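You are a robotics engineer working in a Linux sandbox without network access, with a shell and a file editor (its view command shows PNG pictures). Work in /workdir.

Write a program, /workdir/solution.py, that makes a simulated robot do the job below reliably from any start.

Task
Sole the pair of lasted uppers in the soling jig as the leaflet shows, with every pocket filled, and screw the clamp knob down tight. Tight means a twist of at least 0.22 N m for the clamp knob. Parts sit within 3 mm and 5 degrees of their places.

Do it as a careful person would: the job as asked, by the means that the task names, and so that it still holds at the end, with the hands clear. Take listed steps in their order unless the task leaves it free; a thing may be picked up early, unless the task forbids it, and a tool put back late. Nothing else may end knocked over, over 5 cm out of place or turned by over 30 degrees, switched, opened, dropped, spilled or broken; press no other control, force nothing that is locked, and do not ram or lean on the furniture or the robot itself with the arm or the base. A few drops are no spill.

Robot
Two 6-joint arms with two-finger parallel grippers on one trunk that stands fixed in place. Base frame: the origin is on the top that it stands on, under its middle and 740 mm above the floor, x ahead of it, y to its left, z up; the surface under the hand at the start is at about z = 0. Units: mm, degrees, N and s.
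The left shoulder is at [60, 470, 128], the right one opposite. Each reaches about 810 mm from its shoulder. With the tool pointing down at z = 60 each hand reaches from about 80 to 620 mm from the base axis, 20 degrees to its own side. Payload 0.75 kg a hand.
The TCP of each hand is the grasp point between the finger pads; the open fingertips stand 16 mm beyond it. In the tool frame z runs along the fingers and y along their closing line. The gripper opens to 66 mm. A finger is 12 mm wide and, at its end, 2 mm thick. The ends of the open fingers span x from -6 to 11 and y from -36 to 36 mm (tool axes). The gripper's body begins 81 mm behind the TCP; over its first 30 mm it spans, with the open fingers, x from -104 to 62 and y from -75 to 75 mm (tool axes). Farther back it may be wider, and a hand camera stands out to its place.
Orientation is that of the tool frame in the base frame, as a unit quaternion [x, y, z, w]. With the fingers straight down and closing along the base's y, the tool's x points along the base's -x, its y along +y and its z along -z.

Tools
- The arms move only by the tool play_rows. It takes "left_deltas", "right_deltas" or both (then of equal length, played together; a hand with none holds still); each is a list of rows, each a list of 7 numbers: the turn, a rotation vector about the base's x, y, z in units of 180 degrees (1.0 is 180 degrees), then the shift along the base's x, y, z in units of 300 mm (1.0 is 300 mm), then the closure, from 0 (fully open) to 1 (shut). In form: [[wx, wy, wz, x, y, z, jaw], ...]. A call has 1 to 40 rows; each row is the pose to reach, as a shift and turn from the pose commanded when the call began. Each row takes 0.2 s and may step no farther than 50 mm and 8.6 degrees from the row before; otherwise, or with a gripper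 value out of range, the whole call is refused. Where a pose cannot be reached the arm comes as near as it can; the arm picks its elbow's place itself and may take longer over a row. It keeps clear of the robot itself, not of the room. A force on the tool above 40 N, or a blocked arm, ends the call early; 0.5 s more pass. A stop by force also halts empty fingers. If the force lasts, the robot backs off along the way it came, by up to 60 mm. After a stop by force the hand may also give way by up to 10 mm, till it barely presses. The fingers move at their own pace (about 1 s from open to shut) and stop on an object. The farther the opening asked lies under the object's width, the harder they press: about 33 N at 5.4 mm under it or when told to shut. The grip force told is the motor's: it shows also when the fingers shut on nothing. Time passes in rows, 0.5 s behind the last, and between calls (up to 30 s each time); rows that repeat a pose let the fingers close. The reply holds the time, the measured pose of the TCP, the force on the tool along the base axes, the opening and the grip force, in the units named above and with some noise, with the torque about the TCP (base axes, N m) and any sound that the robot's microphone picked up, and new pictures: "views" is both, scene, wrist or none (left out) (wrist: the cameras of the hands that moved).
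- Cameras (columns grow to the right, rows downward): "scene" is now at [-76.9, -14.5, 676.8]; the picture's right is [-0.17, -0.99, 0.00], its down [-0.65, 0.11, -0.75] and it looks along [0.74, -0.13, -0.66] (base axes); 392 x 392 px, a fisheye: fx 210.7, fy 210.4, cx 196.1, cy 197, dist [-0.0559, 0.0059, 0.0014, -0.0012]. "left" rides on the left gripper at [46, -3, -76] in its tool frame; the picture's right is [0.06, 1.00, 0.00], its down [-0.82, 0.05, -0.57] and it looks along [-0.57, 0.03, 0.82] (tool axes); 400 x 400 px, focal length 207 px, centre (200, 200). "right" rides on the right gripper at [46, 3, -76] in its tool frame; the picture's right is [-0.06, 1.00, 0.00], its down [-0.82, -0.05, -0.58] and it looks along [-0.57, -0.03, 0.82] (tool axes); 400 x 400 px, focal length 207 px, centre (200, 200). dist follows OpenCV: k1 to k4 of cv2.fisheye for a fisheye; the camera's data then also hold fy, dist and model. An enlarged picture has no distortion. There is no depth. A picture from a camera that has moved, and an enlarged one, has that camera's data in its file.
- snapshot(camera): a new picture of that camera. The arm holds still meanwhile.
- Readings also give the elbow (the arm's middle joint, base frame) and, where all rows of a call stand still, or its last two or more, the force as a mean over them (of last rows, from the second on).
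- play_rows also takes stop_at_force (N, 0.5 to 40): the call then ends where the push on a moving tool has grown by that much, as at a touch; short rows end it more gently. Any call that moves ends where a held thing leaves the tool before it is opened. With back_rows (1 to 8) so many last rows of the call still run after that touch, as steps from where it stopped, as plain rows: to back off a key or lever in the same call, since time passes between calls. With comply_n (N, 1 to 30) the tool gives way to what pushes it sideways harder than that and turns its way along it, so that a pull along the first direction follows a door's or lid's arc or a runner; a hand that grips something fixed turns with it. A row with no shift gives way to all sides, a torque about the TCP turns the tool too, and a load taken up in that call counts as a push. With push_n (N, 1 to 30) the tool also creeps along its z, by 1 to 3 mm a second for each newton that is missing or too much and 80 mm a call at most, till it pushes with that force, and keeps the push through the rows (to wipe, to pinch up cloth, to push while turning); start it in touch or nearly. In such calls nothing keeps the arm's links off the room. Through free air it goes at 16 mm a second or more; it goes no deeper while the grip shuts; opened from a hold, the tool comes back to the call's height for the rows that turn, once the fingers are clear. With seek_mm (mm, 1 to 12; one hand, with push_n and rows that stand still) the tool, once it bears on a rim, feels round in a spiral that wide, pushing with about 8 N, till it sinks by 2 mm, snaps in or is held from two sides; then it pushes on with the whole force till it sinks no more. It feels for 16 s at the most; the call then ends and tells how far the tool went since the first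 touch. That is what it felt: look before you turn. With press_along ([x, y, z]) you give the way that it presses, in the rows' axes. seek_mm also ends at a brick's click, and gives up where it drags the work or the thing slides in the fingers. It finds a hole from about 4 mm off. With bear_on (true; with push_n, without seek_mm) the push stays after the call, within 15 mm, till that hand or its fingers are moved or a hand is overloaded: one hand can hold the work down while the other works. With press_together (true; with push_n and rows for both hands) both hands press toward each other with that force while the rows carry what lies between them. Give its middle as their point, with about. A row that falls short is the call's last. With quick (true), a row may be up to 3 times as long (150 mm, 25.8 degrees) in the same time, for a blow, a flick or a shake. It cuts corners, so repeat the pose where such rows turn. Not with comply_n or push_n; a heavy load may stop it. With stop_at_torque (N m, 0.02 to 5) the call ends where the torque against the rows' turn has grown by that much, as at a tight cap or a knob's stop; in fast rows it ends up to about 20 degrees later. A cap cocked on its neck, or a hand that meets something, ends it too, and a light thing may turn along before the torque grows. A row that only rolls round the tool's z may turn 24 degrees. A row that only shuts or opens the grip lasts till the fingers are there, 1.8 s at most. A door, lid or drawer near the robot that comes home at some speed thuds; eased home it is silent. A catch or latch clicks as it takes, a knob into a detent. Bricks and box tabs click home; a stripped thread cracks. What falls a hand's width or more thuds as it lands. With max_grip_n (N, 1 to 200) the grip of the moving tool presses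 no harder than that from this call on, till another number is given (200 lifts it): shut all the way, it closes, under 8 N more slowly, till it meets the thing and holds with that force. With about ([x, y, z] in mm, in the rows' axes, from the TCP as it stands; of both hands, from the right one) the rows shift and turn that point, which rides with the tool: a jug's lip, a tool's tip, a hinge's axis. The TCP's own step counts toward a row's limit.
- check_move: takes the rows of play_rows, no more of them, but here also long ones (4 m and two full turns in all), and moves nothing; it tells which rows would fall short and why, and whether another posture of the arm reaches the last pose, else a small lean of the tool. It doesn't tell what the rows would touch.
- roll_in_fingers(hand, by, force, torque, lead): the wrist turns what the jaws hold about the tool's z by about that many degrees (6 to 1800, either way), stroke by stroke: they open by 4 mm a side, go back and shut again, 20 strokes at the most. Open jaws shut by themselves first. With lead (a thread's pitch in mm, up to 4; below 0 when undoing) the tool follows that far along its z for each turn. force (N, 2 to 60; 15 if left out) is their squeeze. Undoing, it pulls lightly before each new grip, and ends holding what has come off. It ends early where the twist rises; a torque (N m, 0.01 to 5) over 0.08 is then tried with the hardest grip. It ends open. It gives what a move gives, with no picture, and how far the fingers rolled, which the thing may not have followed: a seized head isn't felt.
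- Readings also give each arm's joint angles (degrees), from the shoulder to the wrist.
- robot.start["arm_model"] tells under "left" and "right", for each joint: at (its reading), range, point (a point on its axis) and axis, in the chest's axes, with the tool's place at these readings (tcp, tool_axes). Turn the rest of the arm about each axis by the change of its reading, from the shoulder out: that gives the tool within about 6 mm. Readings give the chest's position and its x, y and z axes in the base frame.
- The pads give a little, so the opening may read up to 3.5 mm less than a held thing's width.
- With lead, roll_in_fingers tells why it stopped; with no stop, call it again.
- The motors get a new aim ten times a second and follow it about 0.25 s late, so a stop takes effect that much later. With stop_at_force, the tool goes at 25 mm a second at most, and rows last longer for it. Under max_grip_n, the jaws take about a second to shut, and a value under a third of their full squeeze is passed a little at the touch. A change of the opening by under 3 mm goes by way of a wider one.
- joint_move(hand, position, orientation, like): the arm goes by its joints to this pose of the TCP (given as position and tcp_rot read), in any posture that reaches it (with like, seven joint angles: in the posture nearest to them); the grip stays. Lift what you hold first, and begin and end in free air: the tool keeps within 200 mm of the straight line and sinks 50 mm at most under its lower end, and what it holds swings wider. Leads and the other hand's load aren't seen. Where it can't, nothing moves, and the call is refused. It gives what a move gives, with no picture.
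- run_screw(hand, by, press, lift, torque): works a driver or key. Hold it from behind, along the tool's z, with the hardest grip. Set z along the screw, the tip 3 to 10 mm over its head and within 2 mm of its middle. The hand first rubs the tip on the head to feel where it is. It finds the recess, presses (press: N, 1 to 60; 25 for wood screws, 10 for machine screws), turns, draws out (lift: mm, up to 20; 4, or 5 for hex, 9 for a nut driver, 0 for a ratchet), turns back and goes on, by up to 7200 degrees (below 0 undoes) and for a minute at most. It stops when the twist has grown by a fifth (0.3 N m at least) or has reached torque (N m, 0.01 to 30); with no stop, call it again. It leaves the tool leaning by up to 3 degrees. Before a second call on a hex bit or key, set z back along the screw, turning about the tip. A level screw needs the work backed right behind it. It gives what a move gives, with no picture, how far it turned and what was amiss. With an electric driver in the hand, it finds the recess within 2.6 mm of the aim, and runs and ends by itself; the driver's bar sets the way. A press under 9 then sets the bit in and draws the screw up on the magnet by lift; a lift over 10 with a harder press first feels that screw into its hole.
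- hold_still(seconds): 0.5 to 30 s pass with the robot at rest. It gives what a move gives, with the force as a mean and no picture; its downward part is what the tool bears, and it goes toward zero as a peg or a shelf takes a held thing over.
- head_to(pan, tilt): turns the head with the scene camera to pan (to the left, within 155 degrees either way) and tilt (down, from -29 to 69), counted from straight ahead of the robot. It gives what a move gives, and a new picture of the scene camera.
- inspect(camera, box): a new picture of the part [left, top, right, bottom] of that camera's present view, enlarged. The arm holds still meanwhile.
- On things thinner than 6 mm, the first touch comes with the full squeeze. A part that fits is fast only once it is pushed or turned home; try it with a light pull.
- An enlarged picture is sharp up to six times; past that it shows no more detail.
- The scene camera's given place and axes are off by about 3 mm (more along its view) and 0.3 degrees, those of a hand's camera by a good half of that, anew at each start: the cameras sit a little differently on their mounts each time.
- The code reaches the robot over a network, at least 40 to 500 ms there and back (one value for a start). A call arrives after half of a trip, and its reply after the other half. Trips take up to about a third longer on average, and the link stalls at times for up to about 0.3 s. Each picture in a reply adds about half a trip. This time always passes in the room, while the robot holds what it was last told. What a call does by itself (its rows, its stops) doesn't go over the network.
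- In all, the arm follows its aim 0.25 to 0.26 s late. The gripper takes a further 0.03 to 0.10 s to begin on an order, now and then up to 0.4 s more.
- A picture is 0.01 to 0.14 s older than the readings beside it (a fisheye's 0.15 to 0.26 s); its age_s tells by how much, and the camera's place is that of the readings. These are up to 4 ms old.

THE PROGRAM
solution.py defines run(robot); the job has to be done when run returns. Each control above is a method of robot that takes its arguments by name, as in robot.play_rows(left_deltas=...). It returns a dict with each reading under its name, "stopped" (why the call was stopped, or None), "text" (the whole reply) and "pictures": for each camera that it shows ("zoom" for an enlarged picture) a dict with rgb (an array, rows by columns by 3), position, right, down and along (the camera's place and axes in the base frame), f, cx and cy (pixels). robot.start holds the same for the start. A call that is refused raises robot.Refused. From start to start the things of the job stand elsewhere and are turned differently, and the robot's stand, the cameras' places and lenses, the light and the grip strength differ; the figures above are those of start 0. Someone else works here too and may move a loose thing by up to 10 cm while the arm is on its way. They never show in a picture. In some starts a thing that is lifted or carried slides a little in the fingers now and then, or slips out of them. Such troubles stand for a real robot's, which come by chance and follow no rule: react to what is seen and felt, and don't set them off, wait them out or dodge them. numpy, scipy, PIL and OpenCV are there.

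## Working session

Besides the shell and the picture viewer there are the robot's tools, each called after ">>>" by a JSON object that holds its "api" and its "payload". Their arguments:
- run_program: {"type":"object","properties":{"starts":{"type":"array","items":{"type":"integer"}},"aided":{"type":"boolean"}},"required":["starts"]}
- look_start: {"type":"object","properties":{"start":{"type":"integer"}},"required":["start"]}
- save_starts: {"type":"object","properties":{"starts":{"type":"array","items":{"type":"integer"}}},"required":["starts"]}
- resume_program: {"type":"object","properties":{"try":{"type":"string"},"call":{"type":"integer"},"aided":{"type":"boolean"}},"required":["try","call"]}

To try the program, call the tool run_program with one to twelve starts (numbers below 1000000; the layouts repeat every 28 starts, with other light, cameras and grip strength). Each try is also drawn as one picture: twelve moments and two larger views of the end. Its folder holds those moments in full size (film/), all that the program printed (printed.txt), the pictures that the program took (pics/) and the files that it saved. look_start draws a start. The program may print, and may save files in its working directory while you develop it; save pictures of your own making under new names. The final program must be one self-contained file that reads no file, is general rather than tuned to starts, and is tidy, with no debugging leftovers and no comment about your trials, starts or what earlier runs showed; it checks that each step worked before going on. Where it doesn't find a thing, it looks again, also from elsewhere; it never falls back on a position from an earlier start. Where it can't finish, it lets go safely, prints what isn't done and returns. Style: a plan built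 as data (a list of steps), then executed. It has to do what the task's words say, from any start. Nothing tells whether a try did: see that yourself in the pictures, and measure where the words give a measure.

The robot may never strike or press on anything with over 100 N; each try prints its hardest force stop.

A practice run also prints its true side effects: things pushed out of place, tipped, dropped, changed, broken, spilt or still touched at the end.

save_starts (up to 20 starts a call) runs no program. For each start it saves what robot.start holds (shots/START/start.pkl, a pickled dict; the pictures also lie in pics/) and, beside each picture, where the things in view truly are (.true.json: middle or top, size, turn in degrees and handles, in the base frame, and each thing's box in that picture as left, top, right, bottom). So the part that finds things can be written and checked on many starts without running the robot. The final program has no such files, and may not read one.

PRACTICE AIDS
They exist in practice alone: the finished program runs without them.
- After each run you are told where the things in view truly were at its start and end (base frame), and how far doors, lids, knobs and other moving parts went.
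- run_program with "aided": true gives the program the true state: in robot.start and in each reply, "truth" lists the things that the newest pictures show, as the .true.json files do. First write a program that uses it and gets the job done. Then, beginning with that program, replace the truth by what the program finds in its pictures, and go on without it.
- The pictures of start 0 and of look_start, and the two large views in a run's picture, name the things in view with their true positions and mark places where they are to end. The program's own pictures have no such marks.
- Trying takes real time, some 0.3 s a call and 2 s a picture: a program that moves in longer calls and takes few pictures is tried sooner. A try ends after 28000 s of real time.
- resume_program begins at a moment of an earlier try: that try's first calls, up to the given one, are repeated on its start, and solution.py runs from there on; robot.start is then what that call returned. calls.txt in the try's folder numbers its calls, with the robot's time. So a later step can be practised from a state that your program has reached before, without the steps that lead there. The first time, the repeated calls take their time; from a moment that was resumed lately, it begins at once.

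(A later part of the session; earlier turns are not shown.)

```bash
cd /workdir && ls -la && wc -l src/*.py *.py && cat src/a_geo.py src/b_fit.py
```

```text
total 420
drwxr-xr-x  7 agent agent   4096 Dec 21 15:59 .
drwxr-xr-x 22 root  root    4096 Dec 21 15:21 ..
-rw-r--r--  1 agent agent   1194 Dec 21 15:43 a.py
-rw-r--r--  1 agent agent 187068 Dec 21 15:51 armobs.pkl
-rw-r--r--  1 agent agent   3799 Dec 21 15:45 dev.py
-rw-r--r--  1 agent agent   2112 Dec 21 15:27 explib.py
-rw-r--r--  1 agent agent  62528 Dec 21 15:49 jigobs.pkl
-rw-r--r--  1 agent agent  59606 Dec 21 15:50 jigobs2.pkl
-rw-r--r--  1 agent agent   1321 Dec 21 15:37 kin.py
-rw-r--r--  1 agent agent   2410 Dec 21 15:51 m_arm.py
-rw-r--r--  1 agent agent   1770 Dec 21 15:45 m_finger.py
-rw-r--r--  1 agent agent    970 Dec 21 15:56 m_fric.py
-rw-r--r--  1 agent agent   4471 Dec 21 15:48 m_jig.py
-rw-r--r--  1 agent agent   1215 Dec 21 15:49 m_jig2.py
-rw-r--r--  1 agent agent   1363 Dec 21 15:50 m_jig3.py
-rw-r--r--  1 agent agent    281 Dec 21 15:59 mk.py
-rw-r--r--  1 agent agent    652 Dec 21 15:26 mont.py
drwxr-xr-x  2 agent agent   4096 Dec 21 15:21 pics
drwxr-xr-x 12 agent agent   4096 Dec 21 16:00 runs
drwxr-xr-x 22 agent agent   4096 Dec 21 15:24 shots
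-rw-r--r--  1 agent agent  27219 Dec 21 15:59 solution.py
drwxr-xr-x  2 agent agent   4096 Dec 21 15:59 src
drwxr-xr-x  3 agent agent   4096 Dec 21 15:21 start0
-rw-r--r--  1 agent agent   1168 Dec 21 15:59 t_prec.py
   93 src/a_geo.py
  300 src/b_fit.py
  188 src/c_arm.py
   16 a.py
   62 dev.py
   35 explib.py
   22 kin.py
   31 m_arm.py
   30 m_finger.py
   20 m_fric.py
   68 m_jig.py
   17 m_jig2.py
   21 m_jig3.py
    5 mk.py
   14 mont.py
  604 solution.py
   21 t_prec.py
 1547 total
import cv2
import numpy as np
from scipy.spatial import ConvexHull
from scipy.spatial.transform import Rotation


# ---------------------------------------------------------------- geometry (mm; poses are 4 x 4)

def pose(p=(0, 0, 0), R=None):
    T = np.eye(4)
    T[:3, 3] = p
    if R is not None:
        T[:3, :3] = R
    return T


def turn(axis, degrees):
    c, s = np.cos(np.radians(degrees)), np.sin(np.radians(degrees))
    i, j = {'x': (1, 2), 'y': (2, 0), 'z': (0, 1)}[axis]
    T = np.eye(4)
    T[i, i], T[i, j], T[j, i], T[j, j] = c, -s, s, c
    return T


def shift(x=0.0, y=0.0, z=0.0):
    return pose((x, y, z))


def flat(x, y, z, yaw):
    return shift(x, y, z) @ turn('z', yaw)


def twist(v):
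    """The pose of a shift (mm) and a rotation vector (degrees)."""
    return pose(v[:3], cv2.Rodrigues(np.radians(np.asarray(v[3:6], float)))[0])


def untwist(T):
    return np.r_[T[:3, 3], Rotation.from_matrix(T[:3, :3]).as_rotvec(degrees=True)]


def inv(T):
    return np.linalg.inv(T)


def magnify(percent):
    """What a longer focal length does to points in the camera frame."""
    return np.diag([1 + percent / 100, 1 + percent / 100, 1.0, 1.0])


def carry(T, points):
    return np.asarray(points, float) @ T[:3, :3].T + T[:3, 3]


def yaw_of(T):
    return np.degrees(np.arctan2(T[1, 0], T[0, 0]))


def wrap(degrees, period=360.0):
    return (degrees + period / 2) % period - period / 2


def norm(v):
    return np.linalg.norm(v, axis=-1)


def unit(v):
    return v / (norm(v)[..., None] + 1e-12)


def circle(radius, count=24, x=0.0, y=0.0):
    a = np.arange(count) * 2 * np.pi / count
    return np.c_[x + radius * np.cos(a), y + radius * np.sin(a)]


def rectangle(length, width, x=0.0, y=0.0):
    return np.array([[1, -1], [1, 1], [-1, 1], [-1, -1]]) * [length / 2, width / 2] + [x, y]


def at_height(outline, z):
    return np.c_[outline, np.full(len(outline), float(z))]


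def prism(outline, low, high):
    return np.vstack([at_height(outline, low), at_height(outline, high)])


def grown(outline, by):
    """A closed anticlockwise outline, moved outward."""
    along = unit(np.roll(outline, -1, 0) - outline)
    out = np.c_[along[:, 1], -along[:, 0]]
    mitre = out + np.roll(out, 1, 0)
    return outline + by * mitre / np.sum(mitre * out, 1)[:, None]


# ---------------------------------------------------------------- fitting shapes to the edges in pictures

class Shape:
    """Corner points, with the convex pieces, marked lines and solids that are made of them.

    A look is a colour weighting that rises from the inside of an edge to its outside.
    """

    def __init__(self, margin=1.5):
        self.margin = margin
        self.points = np.zeros((0, 3))
        self.pieces, self.lines, self.solids = [], [], []

    def _keep(self, points):
        first = len(self.points)
        self.points = np.vstack([self.points, points])
        return np.arange(first, len(self.points))

    def piece(self, points, look, either=False, group=None, weight=1.0):
        """A convex piece whose silhouette shows; the pieces of a group have one silhouette."""
        self.pieces.append((self._keep(points), look, either, group, weight))
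        return self

    def line(self, points, look, either=False, weight=1.0, closed=True):
        """An edge that runs anticlockwise round its inside; a closed one shows only from above."""
        index = self._keep(points)
        self.lines.append((np.r_[index, index[0]] if closed else index, look, either, weight))
        return self

    def solid(self, points):
        """A convex body that hides what lies behind it."""
        self.solids.append(np.unique(ConvexHull(points).equations.round(4), axis=0))
        return self


class View:
    """A picture without distortion, and its camera's pose as given."""

    def __init__(self, picture):
        self.rgb = picture['rgb'].astype(np.float32)
        self.f = float(picture['f'])
        self.centre = np.array([picture['cx'], picture['cy']], float) - 0.5
        axes = np.array([picture['right'], picture['down'], picture['along']]).T
        self.given = pose(picture['position'], Rotation.from_matrix(axes).as_matrix())
        self.size = np.array(self.rgb.shape[1::-1])

    def pixels(self, points):
        return self.centre + self.f * points[:, :2] / np.maximum(points[:, 2:], 1.0)

    def rays(self, pixels):
        return np.c_[(np.atleast_2d(pixels) - self.centre) / self.f, np.ones(len(np.atleast_2d(pixels)))]

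    def colours(self, pixels):
        maps = pixels.astype(np.float32).reshape(len(pixels), -1, 2)
        found = cv2.remap(self.rgb, maps, None, cv2.INTER_LINEAR, borderMode=cv2.BORDER_REPLICATE)
        return found.reshape(*pixels.shape[:-1], 3)


def hidden(points, shape, T, margin):
    """Which points (camera frame) lie behind the solids of a shape at T."""
    back = inv(T)
    eye, ends = back[:3, 3], carry(back, points)
    result = np.zeros(len(points), bool)
    for planes in shape.solids:
        start = planes[:, :3] @ eye + planes[:, 3] - margin
        rate = (ends - eye) @ planes[:, :3].T
        meet = -start / np.where(np.abs(rate) < 1e-9, 1e-9, rate)
        enter = np.where(rate < 0, meet, 0).max(1)
        leave = np.where(rate >= 0, meet, 1).min(1)
        result |= np.maximum(enter, 0) < np.minimum(leave, 1)
    return result


class Edges:
    """Sample points on the edges that a shape at T (camera frame) shows in a view."""

    def __init__(self, view, shape, T, covers, spacing=4.0):
        seen = carry(T, shape.points)
        flat_points = view.pixels(seen)
        spans, unions = [], {}
        for index, look, either, group, weight in shape.pieces:
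            if seen[index, 2].min() < 12:
                continue
            ring = index[cv2.convexHull(flat_points[index].astype(np.float32), returnPoints=False).ravel()]
            spans.append((np.r_[ring, ring[0]], 1.0, look, either, group, weight))
            if group:
                mask = unions.setdefault(group, np.zeros(view.size[::-1], np.uint8))
                cv2.fillConvexPoly(mask, np.round(flat_points[ring] * 16).astype(np.int32), 1, shift=4)
        eye_height = inv(T)[2, 3]
        for index, look, either, weight in shape.lines:
            if index[0] != index[-1] or eye_height > shape.points[index, 2].max():
                spans.append((index, -1.0, look, either, None, weight))
        parts = [self._sample(view, seen, flat_points, span, unions, spacing) for span in spans]
        table = np.vstack(parts) if parts else np.zeros((0, 12))
        first, second, share = table[:, 0].astype(int), table[:, 1].astype(int), table[:, 2:3]
        points = seen[first] * (1 - share) + seen[second] * share
        keep = np.ones(len(table), bool)
        for other, where, margin in covers:
            keep &= ~hidden(points, other, where, margin)
        table = table[keep]
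        self.first, self.second, self.share = first[keep], second[keep], share[keep]
        self.pixels, self.normals, self.looks = table[:, 3:5], table[:, 5:7], table[:, 7:10]
        self.either, self.weights = table[:, 10] > 0, table[:, 11]
        self.view, self.points = view, self.among(shape.points)

    @staticmethod
    def _sample(view, seen, flat_points, span, unions, spacing):
        ring, side, look, either, group, weight = span
        a, b = ring[:-1], ring[1:]
        ahead = (seen[a, 2] > 12) & (seen[b, 2] > 12)
        a, b = a[ahead], b[ahead]
        step = flat_points[b] - flat_points[a]
        lengths = norm(step)
        ends = np.cumsum(lengths)
        if not len(ends) or ends[-1] < 2 * spacing:
            return np.zeros((0, 12))
        marks = np.arange(spacing / 2, ends[-1], spacing)
        k = np.searchsorted(ends, marks)
        t = 1 - (ends[k] - marks) / np.maximum(lengths[k], 1e-9)
        pixels = flat_points[a[k]] + t[:, None] * step[k]
        normals = side * unit(np.c_[step[k, 1], -step[k, 0]])
        share = t * seen[a[k], 2] / (t * seen[a[k], 2] + (1 - t) * seen[b[k], 2])
        table = np.c_[a[k], b[k], share, pixels, normals, np.tile([*look, either, weight], (len(k), 1))]
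        table = table[np.all((pixels > 3) & (pixels < view.size - 4), 1)]
        if group:
            beyond = np.round(table[:, 3:5] + 2.0 * table[:, 5:7]).astype(int)
            table = table[unions[group][beyond[:, 1], beyond[:, 0]] == 0]
        return table

    def __len__(self):
        return len(self.pixels)

    def among(self, points):
        return points[self.first] * (1 - self.share) + points[self.second] * self.share

    def offsets(self, T, points=None):
        """How far the samples have moved outward, in pixels, if the shape is at T."""
        moved = self.view.pixels(carry(T, self.points if points is None else points))
        return np.sum((moved - self.pixels) * self.normals, 1)

    def scan(self, reach):
        """Find the candidate edges along each sample's normal: their offsets and strengths."""
        steps = np.arange(-reach - 2, reach + 3.0)
        across = np.c_[-self.normals[:, 1], self.normals[:, 0]]
        grid = self.pixels[:, None] + steps[:, None] * self.normals[:, None]
        colours = sum(self.view.colours(grid + side * across[:, None]) for side in (-1, 0, 1)) / 3
        value = np.einsum('nsc,nc->ns', colours, self.looks)
        slope = value[:, 2:] - value[:, :-2]
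        slope = np.where(self.either[:, None], np.abs(slope), slope)
        left, mid, right = slope[:, :-2], slope[:, 1:-1], slope[:, 2:]
        peak = (mid > left) & (mid >= right)
        self.found = steps[2:-2] + np.where(peak, (right - left) / np.maximum(4 * mid - 2 * left - 2 * right, 1e-6), 0)
        level = colours.max(2)
        contrast = mid / (np.maximum(level[:, 4:], level[:, :-4]) + 30)
        self.strength = np.where(peak, np.clip((contrast - 0.02) / 0.12, 0, 1) + 0.3 * np.clip(contrast, 0, 1), 0)

    def choose(self, offsets, spread):
        """The likeliest candidate for each sample, and how much it counts."""
        score = self.strength * np.exp(-0.5 * ((self.found - offsets[:, None]) / spread) ** 2)
        best = score.argmax(1)
        rows = np.arange(len(best))
        return self.found[rows, best], np.minimum(score[rows, best], 1.0)

    def vote(self, reach):
        """The shift of the whole pattern within the picture that meets the most edges, and its score."""
        pad = reach + 2
        smooth = cv2.GaussianBlur(self.view.rgb, (0, 0), 1.3)
        level = cv2.dilate(smooth.max(2), np.ones((5, 5), np.uint8))[..., None] + 30
        slopes = [np.pad(np.gradient(smooth, axis=a) / level, ((pad, pad), (pad, pad), (0, 0))) for a in (1, 0)]
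        total = np.zeros((2 * reach + 1,) * 2)
        for (u, v), n, look, either in zip(np.round(self.pixels).astype(int) + pad, self.normals, self.looks, self.either):
            window = np.s_[v - reach:v + reach + 1, u - reach:u + reach + 1]
            slope = (n[0] * slopes[0][window] + n[1] * slopes[1][window]) @ look
            total += np.tanh((np.abs(slope) * 0.6 if either else np.maximum(slope, 0)) / 0.05)
        v, u = np.unravel_index(total.argmax(), total.shape)
        return np.array([u - reach, v - reach], float), total.max() / max(len(self), 1)


def edges_in(layout, spacing=4.0):
    """The edges of every tracked shape. A layout lists (view, shape, pose in the camera frame, tracked)."""
    return [Edges(view, shape, T, [(s, W, s.margin) for v, s, W, _ in layout if v is view and s is not shape], spacing)
            for view, shape, T, tracked in layout if tracked]


def tracked_poses(layout):
    return [T for _, _, T, tracked in layout if tracked]


def linearise(layout_of, x, edges):
    """The change of each sample's pixel position with the unknowns."""
    def pixels(values):
        return np.vstack([e.view.pixels(carry(T, e.points)) for e, T in zip(edges, tracked_poses(layout_of(values)))])
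    base = pixels(x)
    return np.stack([(pixels(x + step) - base) / 0.01 for step in 0.01 * np.eye(len(x))], 2)


def coarse_fit(layout_of, x, information, reach):
    """Move the unknowns so that the first tracked shape lies where its pattern fits best."""
    edges = edges_in(layout_of(x), 6.0)[:1]
    if len(edges[0]) < 6:
        return x, 0.0
    offset, score = edges[0].vote(reach)
    J = linearise(layout_of, x, edges).reshape(-1, len(x))
    weight = 10.0 / len(edges[0])
    wanted = np.tile(offset, len(edges[0]))
    return x + np.linalg.solve(weight * J.T @ J + information, weight * J.T @ wanted), score


class Fit:
    """The unknowns that lay the tracked shapes on their edges, given a prior round zero."""

    NOISE = 1.0

    def __init__(self, layout_of, x, information, reaches=(8, 4, 2)):
        for reach in reaches:
            edges = edges_in(layout_of(x))
            J = np.einsum('nk,nkj->nj', np.vstack([e.normals for e in edges]), linearise(layout_of, x, edges))
            cuts = np.cumsum([len(e) for e in edges])[:-1]
            trust = np.concatenate([e.weights for e in edges]) / self.NOISE ** 2
            step = np.zeros(len(x))
            for e in edges:
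                if len(e):
                    e.scan(reach + 1)
            for spread in np.geomspace(reach * 0.6, max(0.7, reach * 0.2), 6):
                picks = [e.choose(o, spread) if len(e) else (o, o) for e, o in zip(edges, np.split(J @ step, cuts))]
                found, weight = (np.concatenate(column) for column in zip(*picks))
                weighted = J.T * (weight * trust / max(1.0, spread))
                step = np.linalg.solve(weighted @ J + information, weighted @ found - information @ x)
            x = x + step
        self.x, self.edges, self.picks = x, edges, picks
        self.evidence = weighted @ J
        self.covariance = np.linalg.inv(self.evidence + information)
        self.counts = [len(e) for e in edges]
        self.scores = [float(np.average(w, weights=e.weights)) if len(e) else 0.0 for e, (_, w) in zip(edges, picks)]


def prior(*deviations):
    return np.diag(1.0 / np.square(np.concatenate([np.atleast_1d(d) for d in deviations]).astype(float)))


class Belief:
    """Named groups of unknowns with one joint Gaussian estimate."""

    def __init__(self):
        self.mean, self.covariance, self.index = np.zeros(0), np.zeros((0, 0)), {}

    def __getitem__(self, name):
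        return self.mean[self.index[name]]

    def reset(self, name, deviations):
        if name not in self.index:
            self.index[name] = np.arange(len(self.mean), len(self.mean) + len(deviations))
            self.mean = np.pad(self.mean, (0, len(deviations)))
            self.covariance = np.pad(self.covariance, (0, len(deviations)))
        self.fade(name, 0.0, deviations)

    def fade(self, name, kept, deviations):
        """Let a group forget what it knew, down to the kept share."""
        i = self.index[name]
        self.mean[i] *= kept
        self.covariance[i] *= kept
        self.covariance[:, i] *= kept
        self.covariance[i, i] += (1 - kept ** 2) * np.square(deviations)

    def loosen(self, name, deviations):
        i = self.index[name]
        self.covariance[i, i] += np.square(deviations)

    def deviation(self, name):
        return np.sqrt(np.diag(self.covariance)[self.index[name]])

    def fit(self, names, layout_from, reaches=(8, 4, 2), search=0):
        """Fit these groups to pictures; layout_from takes their values. The belief stays as it is."""
        index = np.concatenate([self.index[n] for n in names])
        known = {n: self.mean[i] for n, i in self.index.items()}
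        cuts = np.cumsum([len(self.index[n]) for n in names])[:-1]

        def values(x):
            return {**known, **dict(zip(names, np.split(self.mean[index] + x, cuts)))}

        def layout_of(x):
            return layout_from(values(x))

        information = np.linalg.inv(self.covariance[np.ix_(index, index)])
        x = np.zeros(len(index))
        if search:
            x, _ = coarse_fit(layout_of, x, information, search)
        fit = Fit(layout_of, x, information, reaches)
        fit.index, fit.information, fit.values = index, information, values(fit.x)
        fit.surprise = float(np.sqrt(fit.x @ information @ fit.x))
        return fit

    def accept(self, fit):
        gain = self.covariance[:, fit.index] @ fit.information
        self.mean = self.mean + gain @ fit.x
        change = self.covariance[np.ix_(fit.index, fit.index)] - fit.covariance
        self.covariance = self.covariance - gain @ change @ gain.T
        self.covariance = (self.covariance + self.covariance.T) / 2
```

```bash
cd /workdir && cat src/c_arm.py && cat dev.py mk.py
```

```text
# ---------------------------------------------------------------- the arms

DOWN = turn('y', 180)
FULL_GAP = 66.0
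CAMERA_MOUNT = {'left': twist([46.78, -2.82, -75.81, -28.09, -26.41, 83.66]),
                'right': twist([46.60, 2.91, -76.05, -26.84, -28.53, 90.24])}


class Trouble(Exception):
    """A step did not go as it should."""


class Arm:
    """One arm: its kinematics, the estimate of its errors, and moves that make up for joint friction."""

    UPPER_ARM, BEND, FOREARM, HAND = 305.85, 11.23, 300.0, 199.8
    SAG = np.array([0.0, 0.175, 0.13, 0.6, 0.4, 0.0])
    FRICTION = np.array([0.16, 1.1, 0.6, 0.4, 0.42, 0.25])
    ERROR_SPREAD = [1.5, 1.0, 1.0, 4.0, 4.0, 4.0, 9.0, 5.0, 5.0, 0.5, 0.5, 0.3, 0.06, 0.06, 0.4, 0.4]
    MOUNT_SPREAD = [1.2, 1.2, 3.0, 0.2, 0.2, 0.2]
    DRIFT_SPREAD = [0.4, 0.4, 0.4, 0.08, 0.08, 0.08]

    def __init__(self, robot, side, belief):
        self.robot, self.side, self.belief = robot, side, belief
        model = robot.start['arm_model'][side]
        self.shoulder = np.array(model['point'][1]) + np.round(robot.start['chest position'])
        self.sense = np.array([-1, 1, 1, -1, 1, -1.0]) if model['axis'][0][2] < 0 else np.ones(6)
        self.limits = np.array(model['range'])[[0, 1, 3, 4, 5, 6]]
        self.groups = [side + ' errors', side + ' drift', side + ' mount']
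        for group, spread in zip(self.groups, (self.ERROR_SPREAD, self.DRIFT_SPREAD, self.MOUNT_SPREAD)):
            belief.reset(group, spread)
        self.lag_edges = np.array([self.FRICTION, -self.FRICTION])
        self.closure, self.synced = 0.0, False
        self.read(robot.start)
        self.aim, self.last_look = self.joints, self.joints

    # kinematics

    def frames(self, joints):
        """The elbow, the wrist and the tool, without errors."""
        q = joints * self.sense
        waist = pose(self.shoulder) @ turn('z', q[0])
        elbow = waist @ turn('y', q[1] + self.BEND) @ shift(z=self.UPPER_ARM)
        wrist = elbow @ turn('y', q[2] - self.BEND) @ shift(z=self.FOREARM) @ turn('z', q[3])
        return elbow, wrist, wrist @ turn('y', q[4]) @ turn('z', q[5]) @ shift(z=self.HAND)

    def forward(self, joints):
        return self.frames(joints)[2]

    def inverse(self, T):
        wrist = T[:3, 3] - T[:3, 2] * self.HAND - self.shoulder
        far, a, b = norm(wrist), self.UPPER_ARM, self.FOREARM
        if not 60 < far < a + b - 0.5:
            return None
        waist = np.degrees(np.arctan2(wrist[1], wrist[0]))
        slope = np.degrees(np.arctan2(norm(wrist[:2]), wrist[2]))
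        upper = slope - np.degrees(np.arccos((a * a + far * far - b * b) / (2 * a * far)))
        fore = slope + np.degrees(np.arccos((b * b + far * far - a * a) / (2 * b * far)))
        M = (turn('z', waist) @ turn('y', fore)).T[:3, :3] @ T[:3, :3]
        hand = np.degrees([np.arctan2(M[1, 2], M[0, 2]), np.arccos(np.clip(M[2, 2], -1, 1)), np.arctan2(M[2, 1], -M[2, 0])])
        return np.r_[waist, upper - self.BEND, fore - upper + self.BEND, hand] * self.sense

    def gravity(self, joints):
        """Roughly the torque (N m) that the arm's weight puts on each joint."""
        elbow, wrist, tool = self.frames(joints)
        e, w = elbow[:3, 3], wrist[:3, 3]
        hand = w + 80 * tool[:3, 2]
        levers = [0.52 * (e - self.shoulder) + 0.7 * ((e + w) / 2 - self.shoulder) + 0.9 * (hand - self.shoulder),
                  0.35 * (w - e) + 0.9 * (hand - e), 0.9 * (hand - w), 0.9 * (hand - w)]
        axes = [elbow[:3, 1], elbow[:3, 1], wrist[:3, 2], wrist[:3, 1]]
        torques = [9.81e-3 * (lever[0] * axis[1] - lever[1] * axis[0]) for lever, axis in zip(levers, axes)]
        return np.r_[0, torques, 0] * self.sense

    def _errors(self, joints, values):
        errors = values[self.groups[0]]
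        offsets = errors[:6] + np.r_[0, errors[12:], 0] * self.gravity(joints)
        return offsets, pose(self.shoulder) @ twist(errors[6:12]) @ pose(-self.shoulder), twist(values[self.groups[1]])

    def tool(self, values=None, joints=None):
        """Where the tool truly is, as far as known."""
        joints = self.joints if joints is None else joints
        offsets, base, drift = self._errors(joints, values or self.belief)
        return base @ self.forward(joints + offsets) @ drift

    def mount(self, values=None):
        return CAMERA_MOUNT[self.side] @ twist((values or self.belief)[self.groups[2]])

    def solve(self, T):
        """The joint readings that truly put the tool at T, or None."""
        _, base, drift = self._errors(self.joints, self.belief)
        joints = self.inverse(inv(base) @ T @ inv(drift))
        return None if joints is None else joints - self._errors(joints, self.belief)[0]

    def slack(self, joints):
        """How many degrees these joints keep from their limits and from a straight elbow or wrist."""
        if joints is None:
            return -99.0
        inside = np.minimum(joints - self.limits[:, 0], self.limits[:, 1] - joints).min()
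        return min(inside - 4, joints[2] - self.BEND - 10, joints[4] - 10, 100 - abs(joints[3]))

    # readings

    def read(self, reply):
        side = self.side
        joints = np.array(reply[side + '_joint angles'])[[0, 1, 3, 4, 5, 6]]
        told = pose(reply[side + '_position'], Rotation.from_quat(reply[side + '_tcp_rot']).as_matrix())
        weights = 1 / np.array([0.12, 0.12, 0.12, 0.1, 0.1, 0.1])
        miss = [untwist(inv(told) @ self.forward(joints + step)) * weights for step in np.vstack([np.zeros(6), np.eye(6) * 0.1])]
        J = (np.array(miss[1:]) - miss[0]).T / 0.1
        self.joints = joints - np.linalg.solve(J.T @ J + np.eye(6) / 0.05 ** 2, J.T @ miss[0])
        self.gap, self.grip = reply[side + '_finger_gap'], reply[side + '_finger_force']
        self.force = np.array(reply.get(side + '_mean force', reply[side + '_wrist_force']))
        self.reply = reply

    # moves

    def _aims(self, path):
        """What to command so that the joints follow this path in spite of sag and friction."""
        before, heading = self.joints, np.zeros(6)
        rub = before - self.aim - self.SAG * self.gravity(before)
        aims = []
        for joints in path:
            step = joints - before
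            share = np.clip(np.abs(step) / 0.04, 0, 1)
            rub = rub + share * (np.where(step > 0, self.lag_edges[1], self.lag_edges[0]) - rub)
            heading = np.where(share >= 1, np.sign(step), heading)
            aims.append(joints - self.SAG * self.gravity(joints) - rub)
            before = joints
        return aims, heading

    def _rows(self, aims):
        """Poses along these joint aims, close enough together for rows."""
        poses, before = [], self.aim
        for aim in aims:
            step = untwist(inv(self.forward(before)) @ self.forward(aim))
            count = int(max(norm(step[:3]) / 45, norm(step[3:]) / 8)) + 1
            poses += [before + (aim - before) * (k + 1) / count for k in range(count)]
            before = aim
        return poses

    def send(self, aims, **options):
        """Play joint aims as rows. Tells why it stopped early, or None."""
        aims = self._rows(aims)
        for first in range(0, len(aims), 40):
            chunk, start = aims[first:first + 40], self.forward(self.aim)
            rows = []
            for T in map(self.forward, chunk):
                rows.append([*(untwist(T @ inv(start))[3:] / 180), *((T[:3, 3] - start[:3, 3]) / 300), self.closure])
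            extra = options if first + 40 >= len(aims) else {k: v for k, v in options.items() if k != 'views'}
            self.read(self.robot.play_rows(**{self.side + '_deltas': np.array(rows).tolist()}, **extra))
            self.aim = chunk[-1]
            if self.reply['stopped']:
                self.aim, self.synced = self.joints, False
                return self.reply['stopped']
        return None

    def follow(self, path, learn=True, **options):
        """Go through these joint readings."""
        aims, heading = self._aims(path)
        stopped = self.send(aims, **options)
        if learn and not stopped:
            rub = self.joints - self.aim - self.SAG * self.gravity(self.joints)
            for j in np.flatnonzero(heading):
                edge = self.lag_edges[int(heading[j] > 0)]
                edge[j] += np.clip(0.8 * (rub[j] - edge[j]), -0.4, 0.4)
        return stopped

    def jump(self, joints):
        """Go by the joints, in free air; this also makes the commanded pose known."""
        aim = self._aims([joints])[0][0] if self.synced else joints
        T = self.forward(aim)
        like = np.insert(aim, 2, 0.0).tolist()
        self.read(self.robot.joint_move(hand=self.side, position=T[:3, 3].tolist(), like=like,
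                                        orientation=Rotation.from_matrix(T[:3, :3]).as_quat().tolist()))
        self.aim, self.synced = aim, True

    def line(self, goal, step=25.0):
        """The joints along the straight way to a true pose."""
        start = self.tool()
        way, spin = goal[:3, 3] - start[:3, 3], untwist(goal @ inv(start))[3:]
        count = int(max(norm(way) / step, norm(spin) / 6)) + 1
        shares = np.arange(1, count + 1) / count
        path = [self.solve(pose(start[:3, 3] + s * way, (twist([0, 0, 0, *(s * spin)]) @ start)[:3, :3])) for s in shares]
        if any(joints is None for joints in path):
            raise Trouble('the pose is out of reach')
        return path
import pickle,glob,json,sys,time
for f in sorted(glob.glob('/workdir/src/*.py')):
    exec(compile(open(f).read(),f,'exec'))
np.set_printoptions(precision=2,suppress=True,linewidth=200)
def draw(view,items,scale=2):
    im=cv2.resize(np.clip(view.rgb[...,::-1],0,255).astype(np.uint8),None,fx=scale,fy=scale,interpolation=cv2.INTER_CUBIC)
    for px,col in items:
        for u in px: cv2.circle(im,tuple(np.round(((u+.5)*scale-.5)*16).astype(int)),14,col,-1,cv2.LINE_AA,4)
    return im
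def sheet(ims,cols,path='/tmp/m.png'):
    S=max(max(i.shape[:2]) for i in ims); o=[]
    for i in ims:
        c=np.zeros((S,S,3),np.uint8); c[:i.shape[0],:i.shape[1]]=i; o.append(c)
    while len(o)%cols: o.append(np.zeros((S,S,3),np.uint8))
    cv2.imwrite(path,np.vstack([np.hstack(o[i:i+cols]) for i in range(0,len(o),cols)]))
def reading(l,h): return pose(l[h+'_position'],Rotation.from_quat(l[h+'_tcp_rot']).as_matrix())
def drawfit(fit,view,scale=2):
    it=[]
    for e,(f,w) in zip(fit.edges,fit.picks):
        if e.view is view and len(e): it+=[(e.pixels[w>0.4],(0,255,0)),(e.pixels[w<=0.4],(0,0,255))]
    return draw(view,it,scale)
def bundle(build,th,th0,ths,obs,reaches=(4,3,2,2),verbose=True,spacing=3.0):
    """build(th)->dict name->Shape. obs: dicts with x, info, layout(x,shapes)."""
    th=np.array(th,float); n=len(th); Pth=np.diag(1/np.square(ths))
    for reach in reaches:
        S=build(th); names={id(s):k for k,s in S.items()}
        dS=[build(th+0.01*e) for e in np.eye(n)]
        D={k:np.stack([(d[k].points-S[k].points)/0.01 for d in dS],2) for k in S}
        data=[]
        for o in obs:
            lo=lambda x:o['layout'](x,S); lay=lo(o['x']); E=edges_in(lay,spacing); tr=[l for l in lay if l[3]]
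            Jx=np.einsum('nk,nkj->nj',np.vstack([e.normals for e in E]),linearise(lo,o['x'],E)); Jt=[]
            for e,(v,s,T,_) in zip(E,tr):
                if not len(e): continue
                e.scan(reach+1)
                G=np.stack([(e.offsets(T,e.points+0.01*a)-e.offsets(T))/0.01 for a in np.eye(3)],1)
                if id(s) in names:
                    d=D[names[id(s)]]; dP=d[e.first]*(1-e.share[...,None])+d[e.second]*e.share[...,None]; Jt.append(np.einsum('nk,nkj->nj',G,dP))
                else: Jt.append(np.zeros((len(e),n)))
            E=[e for e in E if len(e)]
            if not E: continue
            data.append(dict(o=o,E=E,Jx=Jx,Jt=np.vstack(Jt),dx=np.zeros(len(o['x'])),cuts=np.cumsum([len(e) for e in E])[:-1],tw=np.concatenate([e.weights for e in E])))
        dt=np.zeros(n)
        for spread in np.geomspace(reach*0.6,max(0.7,reach*0.2),5):
            H=Pth.copy(); g=-Pth@(th-th0); 
            for d in data:
                off=d['Jx']@d['dx']+d['Jt']@dt
                pk=[e.choose(a,spread) for e,a in zip(d['E'],np.split(off,d['cuts']))]
                f,w=(np.concatenate(c) for c in zip(*pk)); d['res']=f-off; d['w']=w; w=w*d['tw']; o=d['o']
                o['edges'],o['picks']=d['E'],pk
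                A=(d['Jx'].T*w)@d['Jx']+o['info']; B=(d['Jx'].T*w)@d['Jt']; a=(d['Jx'].T*w)@f-o['info']@o['x']
                d['Ai']=np.linalg.inv(A); d['B']=B; d['a']=a
                H+=(d['Jt'].T*w)@d['Jt']-B.T@d['Ai']@B; g+=(d['Jt'].T*w)@f-B.T@d['Ai']@a
            dt=np.linalg.solve(H,g)
            for d in data: d['dx']=d['Ai']@(d['a']-d['B']@dt)
        th=th+dt
        for d in data: d['o']['x']=d['o']['x']+d['dx']; d['o']['score']=d['w'].mean()
        r=np.concatenate([d['res'] for d in data]); w=np.concatenate([d['w'] for d in data])
        if verbose: print('reach',reach,'rms',np.sqrt((w*r*r).sum()/w.sum()).round(3),'score',w.mean().round(3),'step',np.abs(dt).max().round(2),flush=True)
    return th,np.sqrt(np.diag(np.linalg.inv(H)))
class O:
    def __init__(s,o): s.edges,s.picks=o['edges'],o['picks']
import sys,glob
# mk.py [extra file] -> solution.py from src/*.py
s=''.join(open(f).read() for f in sorted(glob.glob('src/*.py')))
for e in sys.argv[1:]: s+='\n\n'+open(e).read()
open('solution.py','w').write(s); compile(s,'solution.py','exec'); print(len(s.splitlines()),'lines')
```

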